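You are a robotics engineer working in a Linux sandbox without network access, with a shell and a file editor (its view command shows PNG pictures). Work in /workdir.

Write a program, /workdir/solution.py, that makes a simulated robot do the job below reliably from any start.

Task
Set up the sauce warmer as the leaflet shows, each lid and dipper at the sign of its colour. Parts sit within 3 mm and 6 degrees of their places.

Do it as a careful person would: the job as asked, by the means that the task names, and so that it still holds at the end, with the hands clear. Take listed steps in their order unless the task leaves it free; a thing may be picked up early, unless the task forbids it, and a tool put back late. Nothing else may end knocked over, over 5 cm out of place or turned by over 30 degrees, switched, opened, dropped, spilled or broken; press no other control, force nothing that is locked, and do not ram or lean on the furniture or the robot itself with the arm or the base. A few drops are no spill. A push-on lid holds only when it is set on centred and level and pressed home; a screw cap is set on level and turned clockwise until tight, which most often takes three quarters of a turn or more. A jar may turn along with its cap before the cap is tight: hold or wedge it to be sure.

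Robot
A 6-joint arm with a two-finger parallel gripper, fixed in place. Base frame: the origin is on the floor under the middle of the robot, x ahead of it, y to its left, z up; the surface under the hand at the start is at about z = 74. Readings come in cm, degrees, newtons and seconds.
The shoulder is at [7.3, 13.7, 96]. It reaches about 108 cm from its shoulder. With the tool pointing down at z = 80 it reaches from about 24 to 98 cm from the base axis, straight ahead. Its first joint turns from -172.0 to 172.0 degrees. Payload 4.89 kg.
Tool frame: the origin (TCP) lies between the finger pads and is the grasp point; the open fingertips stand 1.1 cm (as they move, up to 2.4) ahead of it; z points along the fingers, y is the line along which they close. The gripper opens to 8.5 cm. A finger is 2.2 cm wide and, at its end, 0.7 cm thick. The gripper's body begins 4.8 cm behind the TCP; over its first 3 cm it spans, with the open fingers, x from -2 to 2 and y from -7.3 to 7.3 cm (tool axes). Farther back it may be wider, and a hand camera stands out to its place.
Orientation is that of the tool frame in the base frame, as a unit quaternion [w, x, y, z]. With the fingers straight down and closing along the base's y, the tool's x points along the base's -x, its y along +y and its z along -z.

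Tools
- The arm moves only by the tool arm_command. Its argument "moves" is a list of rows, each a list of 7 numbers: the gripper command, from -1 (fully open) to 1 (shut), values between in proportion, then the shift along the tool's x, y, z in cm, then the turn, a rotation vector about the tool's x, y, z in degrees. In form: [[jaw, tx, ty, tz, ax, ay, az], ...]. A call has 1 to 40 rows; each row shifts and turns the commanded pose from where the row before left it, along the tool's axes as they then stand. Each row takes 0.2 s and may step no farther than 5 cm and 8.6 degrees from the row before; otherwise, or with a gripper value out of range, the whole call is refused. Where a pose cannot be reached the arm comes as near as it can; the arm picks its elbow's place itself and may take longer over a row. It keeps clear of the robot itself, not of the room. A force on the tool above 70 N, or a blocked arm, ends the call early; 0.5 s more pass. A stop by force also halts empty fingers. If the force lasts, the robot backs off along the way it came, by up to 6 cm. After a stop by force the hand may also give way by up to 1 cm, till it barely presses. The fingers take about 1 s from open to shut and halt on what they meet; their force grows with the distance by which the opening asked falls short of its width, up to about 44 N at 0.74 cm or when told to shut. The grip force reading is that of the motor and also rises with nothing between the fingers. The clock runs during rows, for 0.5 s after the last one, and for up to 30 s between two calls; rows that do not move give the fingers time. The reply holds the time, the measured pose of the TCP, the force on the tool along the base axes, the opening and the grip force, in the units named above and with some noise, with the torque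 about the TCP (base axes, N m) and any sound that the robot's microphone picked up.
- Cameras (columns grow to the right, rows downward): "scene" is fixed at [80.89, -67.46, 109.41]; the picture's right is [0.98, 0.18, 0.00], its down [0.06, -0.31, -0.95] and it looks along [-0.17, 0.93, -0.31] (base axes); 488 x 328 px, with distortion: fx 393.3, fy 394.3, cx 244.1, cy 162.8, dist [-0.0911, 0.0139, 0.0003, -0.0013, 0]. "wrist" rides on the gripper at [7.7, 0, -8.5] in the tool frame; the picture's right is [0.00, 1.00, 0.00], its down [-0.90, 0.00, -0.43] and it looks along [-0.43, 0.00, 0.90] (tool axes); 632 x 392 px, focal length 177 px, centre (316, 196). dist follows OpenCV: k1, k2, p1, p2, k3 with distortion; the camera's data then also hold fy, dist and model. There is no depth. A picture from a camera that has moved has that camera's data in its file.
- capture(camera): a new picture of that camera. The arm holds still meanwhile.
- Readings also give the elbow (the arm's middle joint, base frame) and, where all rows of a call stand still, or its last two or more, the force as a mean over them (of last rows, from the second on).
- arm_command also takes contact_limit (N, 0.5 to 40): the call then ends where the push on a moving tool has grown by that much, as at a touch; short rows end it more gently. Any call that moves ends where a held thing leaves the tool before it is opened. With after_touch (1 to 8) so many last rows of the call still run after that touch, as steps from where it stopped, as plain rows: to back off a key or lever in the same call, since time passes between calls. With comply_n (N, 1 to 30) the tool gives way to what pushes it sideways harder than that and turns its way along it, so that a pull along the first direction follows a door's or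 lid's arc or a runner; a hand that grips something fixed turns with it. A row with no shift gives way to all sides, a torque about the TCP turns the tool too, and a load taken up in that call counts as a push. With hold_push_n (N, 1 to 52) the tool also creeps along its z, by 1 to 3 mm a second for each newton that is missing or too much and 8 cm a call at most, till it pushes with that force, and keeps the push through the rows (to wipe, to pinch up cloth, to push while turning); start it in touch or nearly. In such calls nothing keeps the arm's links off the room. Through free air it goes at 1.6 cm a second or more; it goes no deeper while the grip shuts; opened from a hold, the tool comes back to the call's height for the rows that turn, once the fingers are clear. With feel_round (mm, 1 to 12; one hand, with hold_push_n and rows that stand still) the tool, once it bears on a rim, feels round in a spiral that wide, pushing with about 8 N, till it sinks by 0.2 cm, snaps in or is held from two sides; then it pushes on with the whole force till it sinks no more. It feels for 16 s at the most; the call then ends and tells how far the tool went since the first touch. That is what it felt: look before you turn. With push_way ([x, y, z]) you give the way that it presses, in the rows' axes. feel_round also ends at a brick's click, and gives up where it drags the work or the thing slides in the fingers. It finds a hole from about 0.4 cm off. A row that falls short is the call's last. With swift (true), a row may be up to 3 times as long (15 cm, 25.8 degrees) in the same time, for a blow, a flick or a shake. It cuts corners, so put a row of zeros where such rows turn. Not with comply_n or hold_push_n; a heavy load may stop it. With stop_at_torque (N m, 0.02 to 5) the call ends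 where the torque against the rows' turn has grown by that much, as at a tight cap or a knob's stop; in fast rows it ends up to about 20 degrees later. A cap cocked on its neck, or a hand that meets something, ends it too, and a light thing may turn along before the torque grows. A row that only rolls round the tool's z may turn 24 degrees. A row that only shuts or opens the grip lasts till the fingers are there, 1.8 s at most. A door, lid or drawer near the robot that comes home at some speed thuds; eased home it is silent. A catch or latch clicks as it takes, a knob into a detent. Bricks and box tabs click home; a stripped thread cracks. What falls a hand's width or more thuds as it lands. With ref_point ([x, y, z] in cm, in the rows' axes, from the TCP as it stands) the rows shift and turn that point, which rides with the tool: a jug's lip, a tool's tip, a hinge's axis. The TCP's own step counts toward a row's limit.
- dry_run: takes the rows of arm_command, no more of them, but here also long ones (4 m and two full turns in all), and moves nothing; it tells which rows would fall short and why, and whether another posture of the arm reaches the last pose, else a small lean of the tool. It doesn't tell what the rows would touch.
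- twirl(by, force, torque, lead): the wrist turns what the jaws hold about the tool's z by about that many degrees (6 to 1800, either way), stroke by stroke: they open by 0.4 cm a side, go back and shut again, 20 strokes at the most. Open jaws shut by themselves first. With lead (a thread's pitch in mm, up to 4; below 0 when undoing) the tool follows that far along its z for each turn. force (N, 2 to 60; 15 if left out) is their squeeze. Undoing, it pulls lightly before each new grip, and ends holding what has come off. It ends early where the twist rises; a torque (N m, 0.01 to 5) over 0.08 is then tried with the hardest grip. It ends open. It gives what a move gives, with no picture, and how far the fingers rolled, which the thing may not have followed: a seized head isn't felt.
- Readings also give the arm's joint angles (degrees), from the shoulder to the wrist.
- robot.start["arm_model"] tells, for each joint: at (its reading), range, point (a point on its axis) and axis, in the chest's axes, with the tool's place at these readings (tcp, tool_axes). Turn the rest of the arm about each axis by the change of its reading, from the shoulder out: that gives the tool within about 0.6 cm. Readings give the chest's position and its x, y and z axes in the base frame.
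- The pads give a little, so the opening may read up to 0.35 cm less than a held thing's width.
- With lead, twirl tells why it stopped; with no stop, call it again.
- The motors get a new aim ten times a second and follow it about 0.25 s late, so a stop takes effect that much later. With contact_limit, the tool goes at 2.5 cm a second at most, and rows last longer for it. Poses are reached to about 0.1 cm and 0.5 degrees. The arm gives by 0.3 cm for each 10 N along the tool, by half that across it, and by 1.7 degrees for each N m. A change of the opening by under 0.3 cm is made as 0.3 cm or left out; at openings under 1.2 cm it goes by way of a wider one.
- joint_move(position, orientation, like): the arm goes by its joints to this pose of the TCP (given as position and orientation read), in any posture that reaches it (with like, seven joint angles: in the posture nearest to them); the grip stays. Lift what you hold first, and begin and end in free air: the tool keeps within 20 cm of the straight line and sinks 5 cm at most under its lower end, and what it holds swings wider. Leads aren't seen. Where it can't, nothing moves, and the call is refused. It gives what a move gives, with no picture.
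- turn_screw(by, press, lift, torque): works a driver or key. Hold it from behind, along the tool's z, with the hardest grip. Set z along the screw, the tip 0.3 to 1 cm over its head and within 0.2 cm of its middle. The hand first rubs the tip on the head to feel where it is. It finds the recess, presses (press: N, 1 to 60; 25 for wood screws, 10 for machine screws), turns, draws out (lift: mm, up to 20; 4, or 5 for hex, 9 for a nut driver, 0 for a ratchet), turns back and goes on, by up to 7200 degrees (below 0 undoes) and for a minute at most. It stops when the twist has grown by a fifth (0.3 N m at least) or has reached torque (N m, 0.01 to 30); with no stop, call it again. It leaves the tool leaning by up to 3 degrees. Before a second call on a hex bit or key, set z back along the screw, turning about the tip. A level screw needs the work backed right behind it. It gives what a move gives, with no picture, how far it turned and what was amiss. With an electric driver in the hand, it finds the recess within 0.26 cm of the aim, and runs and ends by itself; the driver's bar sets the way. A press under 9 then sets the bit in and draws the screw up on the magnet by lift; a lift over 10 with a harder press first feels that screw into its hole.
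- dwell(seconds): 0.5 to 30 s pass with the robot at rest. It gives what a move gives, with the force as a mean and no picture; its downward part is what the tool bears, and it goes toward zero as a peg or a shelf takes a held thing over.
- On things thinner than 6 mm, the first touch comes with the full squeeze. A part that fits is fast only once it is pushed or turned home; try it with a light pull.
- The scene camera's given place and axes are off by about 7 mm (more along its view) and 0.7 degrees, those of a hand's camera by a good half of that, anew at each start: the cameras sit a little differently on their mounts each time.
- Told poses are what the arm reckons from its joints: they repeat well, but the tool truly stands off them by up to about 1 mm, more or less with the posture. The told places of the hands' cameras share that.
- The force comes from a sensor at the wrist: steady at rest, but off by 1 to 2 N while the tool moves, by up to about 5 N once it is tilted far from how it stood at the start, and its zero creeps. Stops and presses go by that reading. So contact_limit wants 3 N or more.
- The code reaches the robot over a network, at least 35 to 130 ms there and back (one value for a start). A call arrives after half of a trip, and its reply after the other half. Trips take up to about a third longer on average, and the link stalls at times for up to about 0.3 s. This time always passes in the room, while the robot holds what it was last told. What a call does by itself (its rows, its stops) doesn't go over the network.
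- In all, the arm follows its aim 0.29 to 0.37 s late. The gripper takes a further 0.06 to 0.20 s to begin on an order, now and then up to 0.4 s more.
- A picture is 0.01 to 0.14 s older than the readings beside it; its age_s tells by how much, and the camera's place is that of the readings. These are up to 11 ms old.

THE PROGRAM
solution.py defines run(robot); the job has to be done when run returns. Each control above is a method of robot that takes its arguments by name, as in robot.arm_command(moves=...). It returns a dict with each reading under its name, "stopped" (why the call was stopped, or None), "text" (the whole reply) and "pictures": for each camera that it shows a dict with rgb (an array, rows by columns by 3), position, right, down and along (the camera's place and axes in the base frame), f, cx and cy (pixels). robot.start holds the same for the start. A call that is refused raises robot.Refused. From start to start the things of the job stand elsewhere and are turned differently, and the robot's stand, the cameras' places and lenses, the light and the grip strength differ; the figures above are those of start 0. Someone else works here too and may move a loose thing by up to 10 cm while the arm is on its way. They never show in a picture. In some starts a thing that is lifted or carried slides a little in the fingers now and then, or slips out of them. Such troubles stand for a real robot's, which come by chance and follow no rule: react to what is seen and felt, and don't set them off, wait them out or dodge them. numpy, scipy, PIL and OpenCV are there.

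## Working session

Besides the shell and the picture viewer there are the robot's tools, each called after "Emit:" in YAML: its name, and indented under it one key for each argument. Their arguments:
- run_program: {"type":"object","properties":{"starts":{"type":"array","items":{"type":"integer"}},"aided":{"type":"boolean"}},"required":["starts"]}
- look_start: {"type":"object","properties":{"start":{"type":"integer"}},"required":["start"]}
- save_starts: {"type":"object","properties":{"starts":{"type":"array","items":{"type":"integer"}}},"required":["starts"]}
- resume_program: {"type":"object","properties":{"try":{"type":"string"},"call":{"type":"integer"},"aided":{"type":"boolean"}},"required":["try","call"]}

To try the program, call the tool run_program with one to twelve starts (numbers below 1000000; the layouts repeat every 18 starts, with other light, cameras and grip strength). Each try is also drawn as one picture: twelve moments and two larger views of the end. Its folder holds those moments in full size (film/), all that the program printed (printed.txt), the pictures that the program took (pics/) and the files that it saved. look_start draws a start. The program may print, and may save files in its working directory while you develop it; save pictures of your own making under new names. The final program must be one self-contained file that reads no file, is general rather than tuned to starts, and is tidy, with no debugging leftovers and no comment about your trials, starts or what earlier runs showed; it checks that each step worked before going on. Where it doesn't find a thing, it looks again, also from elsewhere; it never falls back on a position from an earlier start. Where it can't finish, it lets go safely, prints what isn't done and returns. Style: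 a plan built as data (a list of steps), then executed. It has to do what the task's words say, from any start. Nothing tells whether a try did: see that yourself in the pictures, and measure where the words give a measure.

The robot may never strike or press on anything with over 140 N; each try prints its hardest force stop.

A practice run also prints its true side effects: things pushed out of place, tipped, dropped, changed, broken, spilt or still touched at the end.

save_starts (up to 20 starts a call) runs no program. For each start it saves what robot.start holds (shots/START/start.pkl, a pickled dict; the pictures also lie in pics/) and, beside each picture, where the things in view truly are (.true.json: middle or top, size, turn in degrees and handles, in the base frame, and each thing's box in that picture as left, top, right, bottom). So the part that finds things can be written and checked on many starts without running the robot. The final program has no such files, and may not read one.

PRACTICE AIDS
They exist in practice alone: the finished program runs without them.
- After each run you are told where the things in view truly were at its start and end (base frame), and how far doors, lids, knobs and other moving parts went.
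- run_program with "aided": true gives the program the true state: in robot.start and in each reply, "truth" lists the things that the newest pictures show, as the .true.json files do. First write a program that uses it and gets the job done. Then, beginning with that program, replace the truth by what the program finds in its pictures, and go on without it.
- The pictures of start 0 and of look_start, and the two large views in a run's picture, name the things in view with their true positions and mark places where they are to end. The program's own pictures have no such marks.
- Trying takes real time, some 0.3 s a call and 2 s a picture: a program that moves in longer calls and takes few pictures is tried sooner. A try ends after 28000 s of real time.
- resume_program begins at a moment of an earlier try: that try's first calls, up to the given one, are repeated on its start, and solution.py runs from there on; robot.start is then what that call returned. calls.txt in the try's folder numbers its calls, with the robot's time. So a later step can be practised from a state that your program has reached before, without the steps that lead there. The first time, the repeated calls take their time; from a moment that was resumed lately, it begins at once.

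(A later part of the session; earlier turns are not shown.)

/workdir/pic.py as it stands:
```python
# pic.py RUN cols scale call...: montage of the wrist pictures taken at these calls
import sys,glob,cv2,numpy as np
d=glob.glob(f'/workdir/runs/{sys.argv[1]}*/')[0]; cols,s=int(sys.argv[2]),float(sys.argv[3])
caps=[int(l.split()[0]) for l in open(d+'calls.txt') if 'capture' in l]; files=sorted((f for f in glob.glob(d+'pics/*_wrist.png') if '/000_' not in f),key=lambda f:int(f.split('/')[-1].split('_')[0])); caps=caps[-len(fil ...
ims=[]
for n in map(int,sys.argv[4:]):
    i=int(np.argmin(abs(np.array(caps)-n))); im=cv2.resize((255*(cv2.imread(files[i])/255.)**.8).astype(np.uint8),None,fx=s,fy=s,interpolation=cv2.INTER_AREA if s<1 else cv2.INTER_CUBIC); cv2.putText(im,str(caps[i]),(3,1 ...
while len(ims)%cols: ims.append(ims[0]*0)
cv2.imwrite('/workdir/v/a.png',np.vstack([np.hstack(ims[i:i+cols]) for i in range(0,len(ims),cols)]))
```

```bash
cd /workdir && cat src/b_*.py src/c_*.py
```

```text
# ------------------------------------------------------------------------------------- parts
# A shape's origin is the middle of its foot. The base's x runs along it, its signs are at -y.

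TABLE_HEIGHT = 74.0
BOARD_SIZE = np.array([88.0, 34.0])
BOARD_THICKNESS = 1.0
COLOURS = ("red", "green", "yellow")
PITCH = 9.0                                  # between the three places of the warmer
DECK = 1.8                                   # height of the base's deck
CANDLE_Y, DIPPER_Y, SIGN_Y = -1.0, 6.4, -7.84
PANEL_X, PANEL_HEIGHT, SIGN_HEIGHT = 14.0, 8.0, 4.38
PLATE_THICKNESS, RIM_THICKNESS, POT_HEIGHT, LID_PLUG = 0.5, 0.3, 5.2, 0.5


def either_way(*values):
    return sorted({sign * value for value in values for sign in (-1, 1)})


def board_shape():
    shape = Shape(step=1.5)
    shape.box(0, 0, *BOARD_SIZE, -BOARD_THICKNESS, 0, "top")
    shape.paint("wood", [(x, y, 0) for x in range(-43, 44, 2) for y in range(-16, 17, 4)])
    shape.paint("grey", [(x, y, 0) for x in range(-48, 49, 2) for y in range(-18, 19, 4)
                         if abs(x) > 44 or abs(y) > 17])
    return shape


def leaflet_shape():
    shape = Shape(step=0.7)
    shape.box(0, 14.85, 42.0, 29.7, -0.3, 0, "top")
    shape.paint("white", [(x, y, 0) for x in np.linspace(-20, 20, 21) for y in (0.5, 1.5)]
                + [(x, y, 0) for x in either_way(17, 19, 20.5) for y in (3, 5, 7)])
    return shape


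def base_shape():
    shape = Shape(step=0.5)
    shape.box(0, 0, 29.87, 17.47, 0, DECK, "top")
    for x in (-PITCH, 0, PITCH):
        for y, inner, top in ((CANDLE_Y, 2.29, 2.4), (DIPPER_Y, 1.89, 2.95)):
            shape.cylinder(x, y, inner + 0.3, DECK, top, "top foot")
            shape.cylinder(x, y, inner, DECK, top, "foot", cut=True)
            shape.circle(x, y, inner, top - 0.09)
        shape.box(x, SIGN_Y, 5.92, 1.21, DECK, 2.96, "top side foot")
        shape.box(x, SIGN_Y, 5.34, 0.6, DECK, 2.96, cut=True)
        shape.rectangle(x, SIGN_Y, 5.32, 0.57, 2.8)
    for x in (-PANEL_X, PANEL_X):
        shape.box(x, CANDLE_Y, 1.19, 9.68, DECK, 3.97, "top side foot")
        shape.box(x, CANDLE_Y, 0.64, 9.16, DECK, 3.97, cut=True)
        shape.rectangle(x, CANDLE_Y, 0.62, 9.14, 3.8)
    shape.paint("grey", [(x, y, DECK) for x in (-13, -4.5, 4.5, 13) for y in (-6.5, -3, 2, 5, 8)])
    return shape


def candle_shape():
    shape = Shape(step=0.25)
    shape.cylinder(0, 0, 2.19, 0, 2.18, "top side foot")
    shape.circle(0, 0, 2.0, 2.18)
    shape.paint("white", np.vstack([ring(8) * 1.6, ring(4) * 0.7]) + (0, 0, 2.17), Z)
    shape.paint("grey", ring(8) * 1.3, -Z)
    shape.paint_wall("grey", 2.1, (0.6, 1.6), -0.2)
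    shape.mark = np.mgrid[-0.5:0.51:0.1, -0.5:0.51:0.1, 2.3:2.4].reshape(3, -1).T, Z
    return shape


def panel_shape(faces=True):
    """Without its faces, only its corners: all that tells its pose when it is seen edge on."""
    shape = Shape(step=0.3)
    shape.box(0, 0, 0.47, 8.94, 0, PANEL_HEIGHT - 0.02)
    shape.box(0, 0, 0.47, 3.96, PANEL_HEIGHT - 0.02, 8.95)
    shape.box(0, 0, 0.47, 3.44, 8.95, 9.19)
    corners = [(4.47, 0), (4.47, 7.98), (1.98, 7.98), (1.72, 9.19)]
    corners += [(-y, z) for y, z in corners[::-1]]
    for y, z in corners:
        shape.edge(np.array([(x, y, z) for x in (-0.1, 0, 0.1)]), X, 0)
    for side in (-1, 1) if faces else ():
        x = 0.23 * side
        shape.line(*[(x, y, z) for y, z in corners + corners[:1]])
        for y in either_way(0.8, 2.4):
            shape.line((x, y - 0.19, 2.84), (x, y - 0.19, 6.34), (x, y + 0.19, 6.34),
                       (x, y + 0.19, 2.84), (x, y - 0.19, 2.84), facing=side * X)
    shape.paint("grey", [(0, y, 8.0) for y in either_way(2.6, 3.3, 4)] + [(0, y, 9.1) for y in (-1.3, 0, 1.3)], Z)
    for side in (X, -X):
        shape.paint("grey", [(0, y, z) for y in (-3.5, 0, 3.5) for z in (1.2, 4.5, 7.2)], side)
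    return shape


def plate_shape():
    shape = Shape(step=0.45)
    shape.box(0, 0, 30.46, 9.43, 0, PLATE_THICKNESS, "sheet")
    for x in (-PITCH, 0, PITCH):
        shape.cylinder(x, 0, 3.7, 0, PLATE_THICKNESS, "sheet", cut=True)
    for x in (-PANEL_X, PANEL_X):
        shape.box(x, 0, 0.65, 4.19, 0, PLATE_THICKNESS, "sheet", cut=True)
    shape.paint("grey", [(x, y, PLATE_THICKNESS) for x in (-13, -4.5, 4.5, 13) for y in (-3.5, 3.5)])
    return shape


def pot_shape():
    shape = Shape(step=0.3)
    shape.cylinder(0, 0, 4.17, POT_HEIGHT - RIM_THICKNESS, POT_HEIGHT - 0.02, "sheet")
    shape.cylinder(0, 0, 3.58, 0, POT_HEIGHT - RIM_THICKNESS, "side")
    shape.cylinder(0, 0, 3.43, 0.15, POT_HEIGHT - 0.02, "top foot", cut=True)
    shape.circle(0, 0, 3.58, 0, facing=-Z)
    shape.paint("grey", np.vstack([ring(12) * 3.8, ring(4) * 2]) + (0, 0, POT_HEIGHT - 0.05), Z)
    shape.paint("grey", ring(8) * 2.5, -Z)
    shape.paint_wall("grey", 3.5, (1.2, 3.6), -0.2)
    return shape


def lid_shape(colour):
    shape = Shape(step=0.25)
    shape.cylinder(0, 0, 3.25, 0, LID_PLUG)
    shape.cylinder(0, 0, 4.1, LID_PLUG, 0.8, "sheet")
    shape.cylinder(0, 0, 1.06, 0.8, 3.1, "top side foot")
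    shape.dye(colour)
    shape.paint(colour, [(x, y, z) for x, y, _ in ring(4) * 0.6 for z in (1.5, 2.7)], Z)
    shape.paint_wall(colour, 0.6, (1.5, 2.7), 0.5)
    shape.paint("grey", ring(12) * 3.5 + (0, 0, 0.8))
    return shape


def dipper_shape(colour):
    """The stem stands on the cup's +y side."""
    shape = Shape(step=0.25)
    shape.cylinder(0, 0, 1.78, 0, 3.0, "side")
    shape.cylinder(0, 0, 1.62, 0.15, 3.0, cut=True)
    shape.circle(0, 0, 1.65, 3.0, Z)
    shape.circle(0, 0, 1.78, 0, -Z)
    for z in (0, 3.0):
        shape.circle(0, 0, 1.78, z, -Z, flare=1)
    shape.box(0, 1.5, 0.98, 0.22, 3.05, 10.0, "side")
    shape.box(0, 1.5, 1.48, 1.06, 10.08, 13.92, "top side foot")
    shape.dye(colour)
    shape.paint(colour, [(x, 1.5, z) for x in (-0.35, 0.35) for z in (10.7, 11.6, 12.5, 13.4)])
    return shape


def sign_shape(colour):
    shape = Shape(step=0.25)
    shape.box(0, 0, 5.14, 0.47, 0, SIGN_HEIGHT, "top side foot")
    shape.dye(colour)
    shape.paint(colour, [(x, 0, z) for x in (-2.2, -1.1, 0, 1.1, 2.2) for z in (4.0, 3.5, 1.6)])
    shape.mark = np.mgrid[-2:2.01:0.1, 0:1, 2.6:3.51:0.15].reshape(3, -1).T, 0 * X
    return shape


def blocks(*boxes):
    shape = Shape()
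    for box in boxes:
        shape.box(*box)
    return shape


def slotted(length, width, height):
    """A stand for a sheet."""
    shape = blocks((0, 0, length, width, 0, height))
    shape.box(0, 0, length - 0.65, width - 0.65, 0, height, cut=True)
    return shape


def table_shape():
    """The board and the table, sunk a little under what lies on them, and the wall, in the board's frame."""
    return blocks((0, 0, *BOARD_SIZE, -2, -0.1), (0, 20, 146, 79, -5, -0.1 - BOARD_THICKNESS),
                  (0, 62, 200, 8, -5, 80))


@dataclass(frozen=True, eq=False)
class Grasp:
    """A way to hold a part: the tool's pose in the part's frame."""
    tool: np.ndarray
    width: float
    cost: float
    sidle: float = 0.0              # the fingers come in from this far along the tool's x
    wedging: tuple = ()             # the tool's poses from closing the fingers on, if it then leans over
    grounded: bool = False          # the fingertips go down to what the part lies on
    rearing: tuple = ()             # the part is first turned up: about which point, and which way then points up
    makeshift: bool = False         # it is not sure enough to put the part into its seat
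    blind: bool = False             # the camera cannot tell how the part slides in it
    profile: Shape = None           # what shows of the part in the fingers, if that is not its shape

    @property
    def first(self):
        """The tool's pose in which the fingers close."""
        return self.wedging[0] if self.wedging else self.tool

    @property
    def opening(self):
        return min(self.width + (0.95 if self.grounded else 1.2), FULL_OPENING)


def grasps(points, closings, width, leans, depths, cost=0.0, sidles=(0.0,), **traits):
    """Grasps from above, leaning about the closing line, with the tips some depth past a point."""
    result = []
    for point, closing, lean, sidle in itertools.product(points, closings, leans, sidles):
        axes, along = np.eye(4), -X if closing[2] else -Z
        axes[:3, :3] = np.c_[cross(closing, along), closing, along]
        result += [Grasp(shift(point) @ axes @ spin(lean * Y) @ shift(0, 0, depth - fingertip(width)),
                         width, cost + min(abs(lean), 75) / 50 + 0.7 * rank, sidle, **traits)
                   for rank, depth in enumerate(depths)]
    return result


def all_round(points, closings, width, depth, leans=range(-180, 180, 20), **traits):
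    """Grasps that only serve to get a part out of an awkward place."""
    return grasps(points, closings, width, leans, (depth,), 1.5, makeshift=True, **traits)


def flat_grasps(height, closings, width, leans, **traits):
    """Grasps on the edges of a sheet that lies flat: the fingers' lowest corners are at its far face."""
    result = []
    for grasp in grasps([0 * X], closings, width, either_way(*leans), (0,), 2, grounded=True, **traits):
        down = unit(grasp.tool[:3, 2] * (1, 1, 0))
        corners = moved(grasp.tool, [(x, 0, fingertip(width)) for x in (-1.1, 1.1)])
        lowest = corners[(corners @ (down + 0.01 * Z)).argmax()]
        result.append(dataclasses.replace(grasp, tool=shift(0.1 * down + height * Z - lowest) @ grasp.tool))
    return result


def sign_grasps():
    """Seen at a flat angle, a sign's face is a mirror and its foot does not show; such grasps cost more."""
    ends = X, -X
    result = (grasps([(0, 0, 3.4)], ends, 5.2, either_way(*range(0, 100, 12)), (1.4, 0.9))
              + grasps(np.outer((0.8, 2.0, 3.2), Z), ends, 5.2, either_way(*range(45, 181, 15)), (0.3,), cost=0.5)
              + flat_grasps(3.4, ends, 5.2, (35, 48, 60, 90, 115)))
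    sights = [abs(unit(moved(grasp.tool, CAMERA_IN_TOOL[:3, 3]))[1]) for grasp in result]
    return ([dataclasses.replace(grasp, cost=grasp.cost + 2 * ramp(sight, 0.38, 0.28))
             for grasp, sight in zip(result, sights)]
            + all_round([(0, 0, 2.2)], (Z, -Z), 4.38, 0.3, either_way(90), grounded=True)
            + all_round([(0, 0, 2.2)], (Y, -Y), 0.5, -0.8, range(-180, 180, 30)))


def plate_grasps():
    """The plate is too wide for the fingers, and too heavy to stay level when pinched off its middle.

    So a bridge between its holes is pinched and raised and, while the far end still rests, the hand
    leans over until one finger is under the bridge and the other on top. Where there is no room
    under the plate for that, it is raised on its far end until it is steep enough to hang in the pinch.
    """
    result = []
    for side in (-1, 1):
        bridge = np.array([side * PITCH / 2, 0, PLATE_THICKNESS / 2])
        result += grasps([bridge], (X, -X), 1.45, [0], (0.25,), cost=3, grounded=True, makeshift=True,
                         rearing=(-side * 15.23 * X, moved(spin(side * 58 * Y), Z)))
        for grasp in grasps([bridge], (X, -X), 1.45, [0], (1.35,)):
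            *path, tool = [nudged(shift(-0.5 * Z) @ grasp.tool, lift * Z, -lean * side * Y, bridge)
                           for lift, lean in ((2.0, 13), (2.7, 26), (2.7, 55), (0, 43))]
            result.append(dataclasses.replace(grasp, tool=tool, wedging=(grasp.tool, *path), grounded=True))
    return result


@dataclass(frozen=True, eq=False)
class Kind:
    name: str
    shape: Shape
    symmetry: int           # so many turns about its z leave it the same; 0 if it is round
    rests: tuple            # how it may stand: (turn, heights of its lowest point over the board)
    tumbles: tuple = ()     # the turns in which it may lie after a fall, the handiest first
    grasps: tuple = ()
    stand: Shape = None     # what holds it up at the start
    entry: float = 0.0      # how deep it goes into its seat
    drop: float = 0.0       # how far over its seat the fingers have to let it go
    play: float = 0.0       # how far off the middle of its seat it is sure to go in
    steady: tuple = (0,)    # the tilts at which it can be let go on the board, to end up standing
    heavy: bool = False     # it sags in the fingers, shoves what it falls on, and is put down only on its stand

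    def equivalents(self, pose):
        """The poses that are the same as one, for all that shows."""
        return [pose @ spin(turn * Z) for turn in range(0, 360, 360 // (self.symmetry or 24))]

    @property
    def falls(self):
        """The rests in which it may lie on the board or the table."""
        return tuple((turn, [height]) for turn in self.tumbles for height in (0, -BOARD_THICKNESS))

    def slants(self):
        """Turns in which it may lie or lean on other things after a fall, unless they are too many to try."""
        rolls = range(0, 360 // self.symmetry, 45) if self.symmetry else [0]
        leaning = [spin_of(spin(tilt * X) @ spin(roll * Z)) for tilt in range(20, 180, 25) for roll in rolls]
        return [0 * X, *self.tumbles, *leaning] if self.tumbles and self.symmetry != 1 and not self.heavy else []


def make_kinds():
    on_board, on_table = (0 * X, [0.0]), (0 * X, [-BOARD_THICKNESS])

    def anywhere(tilt):
        return on_board, on_table, (tilt * X, [-BOARD_THICKNESS])
    rolled = [spin_of(spin((94.5 + 6.5 * np.cos(np.radians(roll))) * X) @ spin(roll * Z))
              for roll in range(0, 360, 40)]
    both_x, both_y, both_z, edge_on = (X, -X), (Y, -Y), (Z, -Z), panel_shape(faces=False)
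    kinds = [
        Kind("leaflet", leaflet_shape(), 1, ((60 * X, [-0.8]),), stand=blocks((0, 14, 41.6, 27, -15, -0.3))),
        Kind("base", base_shape(), 1, (on_board,)),
        Kind("plate", plate_shape(), 2, ((0 * X, [1.5]),), (0 * X,), plate_grasps(),
             blocks(*[(x, 0, 0.6, 11, -1.5, 0) for x in either_way(PITCH / 2)]), entry=1.2, play=0.04,
             heavy=True),
        Kind("pot", pot_shape(), 0, anywhere(15), (-97 * Y, 180 * Y),
             grasps([(0, 0, 5.05)], [Y], 8.3, either_way(0, 12, 24, 36), (0.8,), sidles=(-3, 3))
             + grasps([(0, 0, 2.0)], [Y], 7.16, either_way(*range(60, 181, 15)), (0.8,), cost=1)
             + all_round([(2.6, 0, 2.6)], both_z, 5.2, 0.8, [0])
             + all_round([(3.8, 0, 5.05)], both_x, 0.74, 0.8, either_way(0, 25, 50)),
             entry=4.9, drop=0.9, play=0.05),
        Kind("candle", candle_shape(), 0, anywhere(19), (-90 * Y, 180 * Y),
             grasps([(0, 0, 1.75)], [Y], 4.38, either_way(0, 12, 24, 36, 48, 60), (0.8, 0.45))
             + grasps([(0, 0, 1.0)], [Y], 4.38, either_way(*range(75, 181, 15)), (0.6, 0), cost=1)
             + all_round([(1.2, 0, 1.1)], both_z, 2.18, 0.6, [0]), entry=0.6),
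        *(Kind(f"{colour} lid", lid_shape(colour), 0, anywhere(15), (-141 * Y, 180 * Y),
               grasps([(0, 0, 2.4)], [Y], 2.2, either_way(0, 12, 24, 36, 48), (1.15, 0.7))
               + all_round([(0, 0, 2.2)], [Y], 2.2, 0.6, either_way(60, 75, 90, 105))
               + all_round([(0, 0, 0.65)], [Y], 8.2, 0.8, either_way(*range(45, 136, 15)))
               + all_round([(0, 0, 0.65)], [Y], 8.2, 0.8, either_way(150, 165, 180), sidles=(-3, 3))
               + all_round([(2.7, 0, 0.4)], both_z, 0.8, 0.5, [0]), entry=0.5, play=0.06, steady=(0, 30, 55))
          for colour in COLOURS),
        *(Kind(f"{colour} sign", sign_shape(colour), 2, (on_board,), (90 * X,), sign_grasps(),
               slotted(6.1, 1.3, 1.25), entry=1.2)
          for colour in COLOURS),
        *(Kind(f"{colour} dipper", dipper_shape(colour), 1, (on_board, on_table), rolled,
               grasps([(0, 1.5, 12.2)], both_y, 1.2, either_way(0, 15, 30, 45, 60), (1.5,))
               + grasps([(0, 1.5, 12.2)], both_x, 1.6, either_way(0, 15, 30, 45, 60), (1.5,))
               + grasps([(0, 0, 1.8)], ring(24), 3.6, either_way(40, 50, 62, 75, 90, 105, 120), (0.6,),
                        makeshift=True, blind=True)
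               + all_round([(0, -0.4, 1.5)], both_z, 3.0, 0.5)
               + all_round([(0, 1.5, 5.5), (0, 1.5, 8)], both_x, 0.98, 0.5, either_way(60, 90, 120))
               + all_round([(0, 1.5, 12)], both_x, 1.6, 0.3, either_way(75, 90, 110, 130))
               + all_round([(0, 1.5, 12)], both_y, 1.2, 0.3, either_way(75, 90, 110, 130)),
               entry=1.2)
          for colour in COLOURS),
        Kind("panel", panel_shape(), 2, (on_board,), (90 * Y,),
             grasps([(0, 0, 8.0)], both_x, 0.5, either_way(0, 15, 30, 45), (1.5,), profile=edge_on)
             + grasps([(0, y, 7.0) for y in either_way(2.8)], both_x, 0.5, either_way(*range(0, 61, 15)), (1.5,),
                      cost=1, profile=edge_on)
             + flat_grasps(8.8, both_y, 3.96, (35, 45, 55), rearing=(0 * X, Z))
             + all_round([(0, y, 4.0) for y in either_way(3.3)], both_z, 7.98, 0.3, (0, 180), grounded=True)
             + all_round([(0, y, 4.0) for y in either_way(3.3)], both_z, 7.98, 0.3, range(-180, 180, 30))
             + all_round([(0, y, z) for y in (-3.2, 0, 3.2) for z in (1.2, 4, 6.8)], both_x, 0.5, 0,
                         range(-180, 180, 30)),
             slotted(1.3, 9.9, 1.6), entry=2.2, steady=())]
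    return {kind.name: kind for kind in kinds}


# ----------------------------------------------------------------------------------- gripper

FULL_OPENING = 8.5
CAMERA_IN_TOOL = shift(7.65, 0, -8.6) @ spin(-25.46 * Y) @ spin(90 * Z)


def fingertip(opening):
    """How far ahead of the TCP the fingertips stand."""
    return np.sqrt(5.715 ** 2 - (opening / 2 - 0.6) ** 2) - 3.265


def finger_blocks(opening):
    """The fingers, their links and the palm as convex blocks: (outline in y and z, half of x)."""
    y, z = opening / 2, fingertip(opening)
    elbow = (6.4 + 0.17 * y, -6.0 - 0.7 * y)
    right = [([(y, z), (y + 0.75, z), (y + 0.75, z - 3.8), (y, z - 3.8)], 1.1),
             ([(y + 0.7, z - 0.6), (y + 1.4, z - 0.8), (y + 1.45, z - 4.4), (y + 0.7, z - 4.4)], 1.0),
             ([(y + 0.1, z - 3.9), (y + 1.5, z - 3.8), (y + 1.5, z - 5.0), (1.9, -8.6), (0.6, -7.8),
               (y + 0.1, z - 4.6)], 1.95),
             ([(y + 1.4, z - 4.2), (y + 3.0, z - 4.2), (y + 3.45, z - 4.8), elbow,
               (elbow[0] - 0.6, elbow[1] - 1.2), (3.0, -9.8), (y + 1.4, z - 5.4)], 1.4)]
    left = [([(-a, b) for a, b in outline], half) for outline, half in right]
    palm = [(1.6, -4.9), (3.0, -6.0), (4.3, -9.0), (3.8, -10.5)]
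    return right + left + [(palm + [(-a, b) for a, b in palm[::-1]], 1.9)]


@functools.cache
def hand_shape(opening):
    """The gripper roughly, for what it hides from its own camera."""
    tip = fingertip(opening)
    return blocks((0, 0, 3.9, 13, -10, -4.9),
                  *[(0, y, 2.2, 1.4, tip - 4, tip) for y in either_way(opening / 2 + 0.7)],
                  *[(0, y, 3.9, 3.3, -5, tip - 3.9) for y in either_way(opening / 2 + 1.7)])


@functools.cache
def hand_balls(opening):
    """Small balls all over the gripper, its camera and the wrist: rows of x, y, z and radius."""
    balls = []
    for outline, half in finger_blocks(opening):
        fine = half < 1.2
        step, radius = (0.55, 0.0) if fine else (1.2, 0.2)
        rim = np.vstack([np.vstack([a, spaced(a, b, step)])
                         for a, b in itertools.pairwise(outline + outline[:1])])
        sides = np.linspace(-half, half, 3)
        balls += [(x, y, z, radius) for x in sides for y, z in rim]
        balls += [(x, *np.mean(outline, axis=0), radius) for x in sides]
    balls += [(0, 0, z, 4.0) for z in (-14, -17, -20)] + [(x, y, -11, 0.8) for x, y, _ in 3.2 * ring(12)]
    balls += [(-4.3, y, z, 1.3) for y in (-0.9, 0.9) for z in (-9.6, -11.4)]
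    balls += [(8.4, 0, -10.2, 2.1), (6.5, 0, -11.5, 1.5), (4.5, 0, -12.5, 1.5)]
    return np.array(balls)
```

```bash
cd /workdir && python3 pic.py 065_start116 3 0.7 169 174 181 184 190 193 196 202 211
```

```text
(no output)
```

View /workdir/v/a.png

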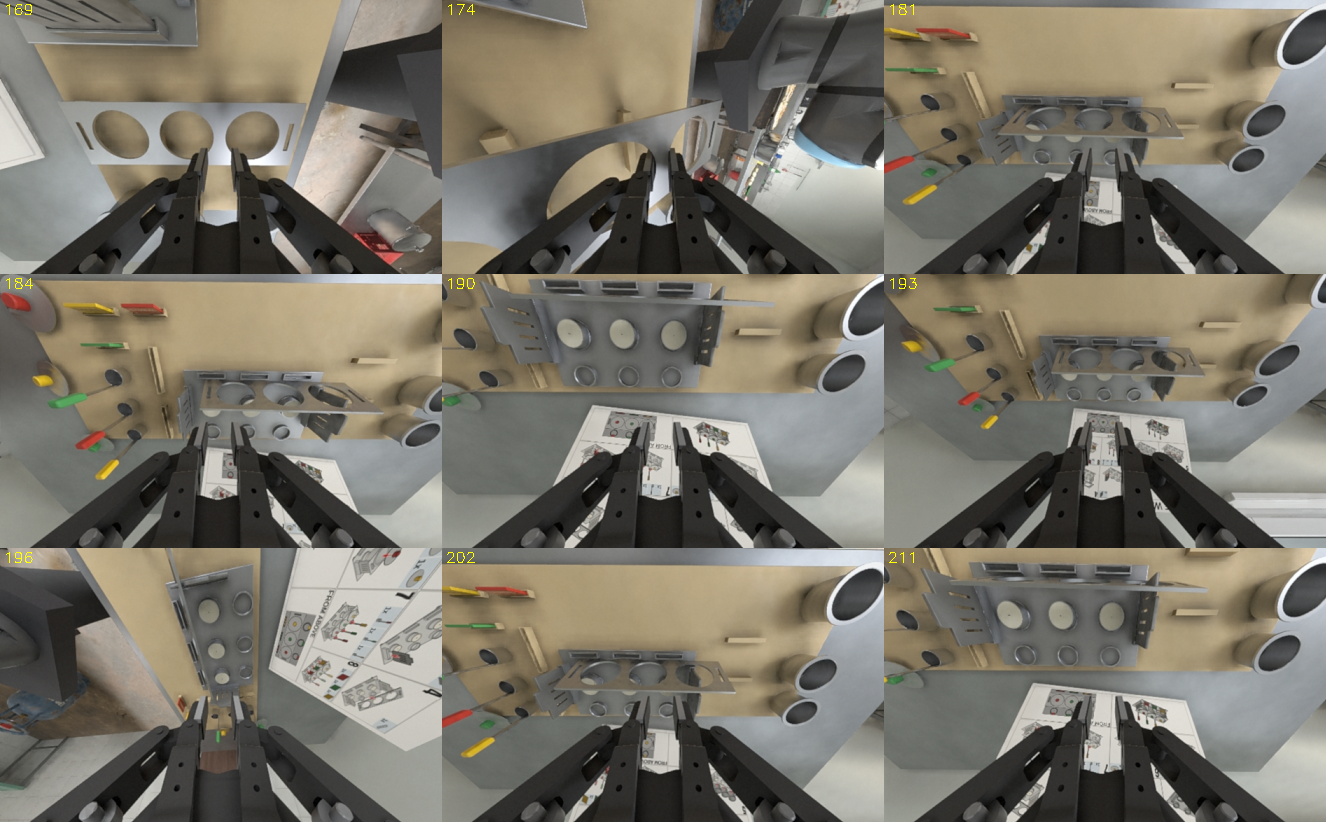

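```bash
cd /workdir && cat src/h_*.py
```

```text
def travel(arm, world, goal, then=()):
    """Takes the hand, and what it holds, by a clear route to a pose from which it can go on to others."""
    routes = world.routes(arm.pose, goal, arm.opening, world.obstacles(), world.carried)
    route = next((route for route in itertools.islice(routes, 8) if arm.can_follow(route, then)), None)
    if route is None:
        raise Trouble("there is no clear route")
    if not arm.follow(route):
        raise Trouble(f"the arm was stopped on its way: {arm.stopped}")


# ----------------------------------------------------------------------------------- looking

RESTING = (0.1, 0.1, 0.02, 0.5, 0.5, 1.5)         # how a thing may have moved on what it rests on
SLIDING = (0.1, 0.1, 0.002, 0.005, 0.005, 1.5)    # and the base, which stays flat on the board
PERCHES = (-1.0, 0.0, 1.6, 2.6, 10.3, 11.1)       # heights of the table, the board and the warmer's parts


def likeliest_board(views, level):
    """A score and the board's likeliest pose. What shows less than twice over may be a patch of the floor."""
    shape = board_shape()

    def best_of(guesses):
        found = [fitted(shape, guess, views, (), give=(5, 5, 0.1, 0.1, 0.1, 5), reaches=(6, 4, 3, 2))
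                 for guess in guesses]
        return max(((one.support * min(one.shown / 2, 1), one.pose) for one in found),
                   key=lambda scored: scored[0], default=(0, level))
    sweep = Sweep(views, level, (-60, -110), (120, 110), 1.0)
    _, pose = best_of(sweep.guesses(shape, [spin(yaw * Z) for yaw in range(0, 180, 2)], 7))
    return best_of(pose @ shift(x * X) for x in range(-15, 16, 3))


class Scout:
    """Looks for things with the hand camera, and keeps the world's account of them true."""

    def __init__(self, arm, world):
        self.arm, self.world, self.kinds, self.base = arm, world, make_kinds(), None
        self.vain_searches = 0      # after each, the camera looks from another side

    def look_at(self, spot, distance, turn=0, lean=0):
        """The view down on a point in the board's frame, in a list that is empty if none can be had."""
        world, arm = self.world, self.arm
        target, yaw = moved(world.board, spot), heading(world.board) + 90 + turn
        outward = cross(unit((target - arm.links.shoulder) * (1, 1, 0)), Z)
        for back, tilt in itertools.product((0, 6, 12), (0, 10, -10, 20, -20, 30, -30, 40, 50)):
            pose = tool_pose(target, yaw, tilt * outward - lean * spin(yaw * Z)[:3, 1])
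            pose = pose @ shift(-2, 0, -CAMERA_IN_TOOL[2, 3] - distance - back)
            if world.hand_clearance([pose], arm.opening, world.obstacles(), world.carried) > 2.7:
                with contextlib.suppress(Trouble):
                    travel(arm, world, pose)
                    view = arm.look()
                    view.carried = [(world.carried[0], arm.pose @ world.carried[1])] if world.load else []
                    return [view]
        return []

    def survey(self, xs, ys, distance=32, turn=0):
        """Views down on a grid of points in the board's frame."""
        return [view for row, y in enumerate(ys) for x in xs[::(-1) ** row]
                for view in self.look_at((x, y, 0), distance, turn)]

    def find_board(self):
        """Finds the board from high up, turning to either side until it shows; gives the views."""
        world, views = self.world, []
        ahead = np.degrees(np.arctan2(self.arm.pose[1, 3], self.arm.pose[0, 3]))
        for bearing in ahead + np.array([0, 30, -30, 60, -60, 90, -90]):
            for reach in (48, 56, 64):
                with contextlib.suppress(Trouble):
                    travel(self.arm, world, tool_pose(spin(bearing * Z)[:3, :3] @ (reach, 0, TABLE_HEIGHT + 48),
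                                                      bearing))
                    views.append(self.arm.look())
                    break
            if len(views) >= 3:
                score, pose = likeliest_board(views, world.board)
                if score > 0.45 - 0.05 * len(views):
                    world.board = pose if pose[:2, 1] @ pose[:2, 3] > 0 else pose @ spin(180 * Z)
                    world.furniture = [table_shape()]
                    return views
        raise Trouble("the board is not to be seen")

    def find_base(self, views):
        """Finds the warmer's base, and on it how the camera truly sits; gives the near views."""
        world, kind = self.world, self.kinds["base"]
        for shifted in (0, 8, -8):
            if shifted:
                views += self.survey((shifted - 15, shifted + 15), (shifted, 0), 38)
            found = search(Sweep(views, world.board, (-45, -25), (45, 30), 0.4), kind, kind.rests, 1, [], [])
            if found:
                x, y, _ = moved(inverse(world.board), found[0].pose[:3, 3])
                near = [view for turn, lean in ((0, -8), (-60, 15), (-120, 15), (0, 25), (60, 15), (120, 15))
                        for view in self.look_at((x, y - 1.5, DECK), 24, turn, lean)]
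                pose = calibrate(self.arm.mount, kind.shape, found[0].pose, near + views)
                if match(kind.shape, pose, near).support > 0.5:
                    self.base = Thing(kind, pose)
                    world.things.append(self.base)
                    return near
                self.arm.mount.pose = np.eye(4)
        raise Trouble("the warmer's base is not to be seen")

    def note(self, sweep, kind, count):
        """Adds up to count parts of a kind, standing or else lying, to the world; tells how many."""
        world, others = self.world, self.world.bodies()
        stands = [(kind.stand, np.eye(4))] if kind.stand else []
        found = search(sweep, kind, kind.rests, count, others, others, stands)
        if len(found) < count and not stands:
            found = search(sweep, kind, kind.rests + kind.falls, count, others, others)
        for candidate in found:
            world.things.append(Thing(kind, candidate.pose))
            if stands:
                world.stands[world.things[-1]] = kind.stand, candidate.pose
        return len(found)

    def find_all(self, wanted):
        """Finds the board, the base, the leaflet and the parts, whose kinds wanted counts."""
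        world, board = self.world, board_shape()
        high = self.find_board()
        views = self.survey((-36, -12, 12, 36), (-11, 12))
        views += self.find_base(views)[1::2]
        world.board = fit(board, world.board, views, world.bodies(), give=(3, 3, 0.5, 0.1, 0.1, 3),
                          reaches=(6, 4, 3, 2, 1.5))
        world.board[2, 3] = self.base.pose[2, 3]
        missing = wanted + collections.Counter(["leaflet"])
        for margin, xs, ys, distance in ((0, (), (), 0), (8, (-46, -24, 0, 24, 46), (-16, 0, 16), 26),
                                         (20, (-60, -30, 0, 30, 60), (-18, 20), 44)):
            views += self.survey(xs, ys, distance)
            sweep = Sweep(views, world.board, (-56 - margin, -22), (56 + margin, 38 + margin))
            coarse = Sweep(views + high, world.board, (-50, 10), (50, 70), 0.5)
            for name, kind in self.kinds.items():
                if missing[name]:
                    missing[name] -= self.note(coarse if name == "leaflet" else sweep, kind, missing[name])
            if not missing.total():
                return
        raise Trouble("not to be seen: " + ", ".join(missing.elements()))

    def candidates(self, thing, sweep, seats=()):
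        """Matches for a lost thing, the best first. If none is good, it may lean or lie on others."""
        world, kind, riders = self.world, thing.kind, self.world.riders(thing)
        others = [*world.bodies(*riders), (world.furniture[0], world.board)]
        twins = [(shape, pose) for shape, pose in others if shape is kind.shape]
        along = [(rider.kind.shape, inverse(thing.pose) @ rider.pose) for rider in riders]

        def borne(matches):
            return [found for found in matches
                    if is_sound(kind.shape, found, others, twins) and touches(kind.shape, found.pose, others)]
        found = borne(fit_at_rest(kind, guess, sweep, world.bodies(), (0.4, 0.4, 0.3, 8, 8, 8))
                      for guess in (thing.pose, *seats))
        if all(candidate.merit < 0.78 for candidate in found):
            found += search(sweep, kind, kind.rests + kind.falls, 2, others, twins, along)
        if all(candidate.merit < 0.7 for candidate in found) and kind.shape.dyed:
            spots = [spot for spot in sweep.spots(kind.shape.dyed[0]) if world.room_at(spot) > 0.15]
            found += borne(fit_at_rest(kind, guess, sweep, world.bodies(), (0.5, 0.5, 0.7, 8, 8, 15))
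                           for spot in spots[:3] for guess in poses_about(kind.shape, spot, sweep.views))
        if all(candidate.merit < 0.78 for candidate in found) and kind.name == "plate":
            views = sorted(sweep.views, key=lambda view: norm(view.eye - thing.middle))[:6]
            edges = [ends for ends in long_edges(views, thing.middle)
                     if np.median([world.room_at(point) for point in spaced(*ends, 2)]) > 0.4]
            found += borne(fit_at_rest(kind, guess, sweep, world.bodies(), (0.5, 0.5, 0.7, 8, 8, 8))
                           for ends in edges[:12] for guess in poses_along(kind.shape, ends, views))
        if all(candidate.merit < 0.58 for candidate in found):
            found += borne(search(sweep, kind, [(turn, PERCHES) for turn in kind.slants()], 4, others, twins, along))
        found.sort(key=lambda candidate: -candidate.merit)
        if found and kind.tumbles:
            rivals = borne(fit_at_rest(kind, guess, sweep, world.bodies(), (0.5, 0.5, 0.7, 8, 8, 8))
                           for guess in askew(kind.shape, found[0].pose))
            found[0] = max([found[0], *rivals], key=lambda candidate: candidate.merit)
        return found

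    def sweep_round(self, thing, views, reach, cell):
        x, y, _ = moved(inverse(self.world.board), thing.middle)
        reach += thing.kind.shape.radius
        return Sweep(views[:], self.world.board, (x - reach, max(y - reach, -24)), (x + reach, y + reach),
                     cell * (2 if thing.kind.shape.radius > 20 else 1))

    def examine(self, thing, pose, views):
        """Looks from near by for a thing at about a pose, and notes it as it shows; adds to the views."""
        world, shape = self.world, thing.kind.shape
        world.relocate(thing, pose)
        thing.lost = False
        spot = moved(inverse(world.board), thing.middle)
        near = [view for turn in (0, -100, 100) for view in self.look_at(spot, 17 + shape.radius, turn, 15)]
        views += near
        if thing.place is not None:
            self.refit(self.base, near)
        thing.lost = True
        found = self.candidates(thing, self.sweep_round(thing, near or views, 3, 0.2))
        if found and found[0].edges > 1.25 * SURE:
            world.relocate(thing, right_way_up(shape, found[0].pose, near or views))
            thing.lost = False

    def find_again(self, thing, seats):
        """Looks for a lost thing in some seats and round where it was, and for what it may have upset."""
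        world, views, last, thing.lost = self.world, [], thing.pose, True
        x, y, _ = moved(inverse(world.board), thing.middle)
        for spread, distance in ((7, 29), (15, 33), (30, 38)):
            xs, ys = (x - spread, x + spread), np.clip((y - spread, y + spread), -20, 24)
            views += self.survey(xs, ys, distance, wrapped(70 * self.vain_searches))
            for candidate in self.candidates(thing, self.sweep_round(thing, views, 1.5 * spread + 6, 0.25), seats)[:2]:
                self.examine(thing, candidate.pose, views)
                if not thing.lost:
                    for other in world.things:
                        other.lost |= other is not thing and other.place is None and self.has_left(other, views)
                    return
            world.relocate(thing, last)
        self.vain_searches += 1
        raise Gone(f"the {thing.kind.name} is not to be seen any more")

    def refit(self, thing, views, give=RESTING):
        """Fits a thing to views near its known pose. False if they show that it is not there."""
        shape, give = thing.kind.shape, SLIDING if thing is self.base else give
        found = fitted(shape, thing.pose, views, self.world.bodies(thing), give=give, reaches=(3, 2, 1.5, 1.2))
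        there = found.support > SURE and norm(moved(found.pose, shape.middle) - thing.middle) < 0.6
        if there:
            self.world.relocate(thing, found.pose)
        return there or found.shown < 0.08

    def looks_askew(self, thing, views):
        """Whether views from several sides bear out a thing clearly better when it leans than at its pose."""
        shape, others = thing.kind.shape, self.world.bodies(thing)
        rivals = [fitted(shape, guess, views, others, (0.3, 0.3, 0.4, 5, 5, 3))
                  for guess in askew(shape, thing.pose)[:4]]
        return max(rival.support for rival in rivals) > match(shape, thing.pose, views, others).support + 0.07

    def has_left(self, thing, views):
        """Whether views show a thing's spot well, and the thing not on it."""
        shape, others = thing.kind.shape, self.world.bodies(thing)
        views = [view for view in views if norm(thing.middle - view.eye) < 30 + shape.radius]
        if thing.lost or not views:
            return False
        found = fitted(shape, thing.pose, views, others, give=RESTING, reaches=(3, 1.5))
        return found.shown > 0.25 and found.edges + 0.15 * found.colours < 0.3

    def confirm(self, thing, view):
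        """Makes sure that a thing and the loose ones round it are where they were."""
        gone = [] if self.refit(thing, [view]) else [thing]
        gone += [other for other in self.world.things
                 if other is not thing and other.place is None and self.has_left(other, [view])]
        if gone:
            raise Missing(gone)
```

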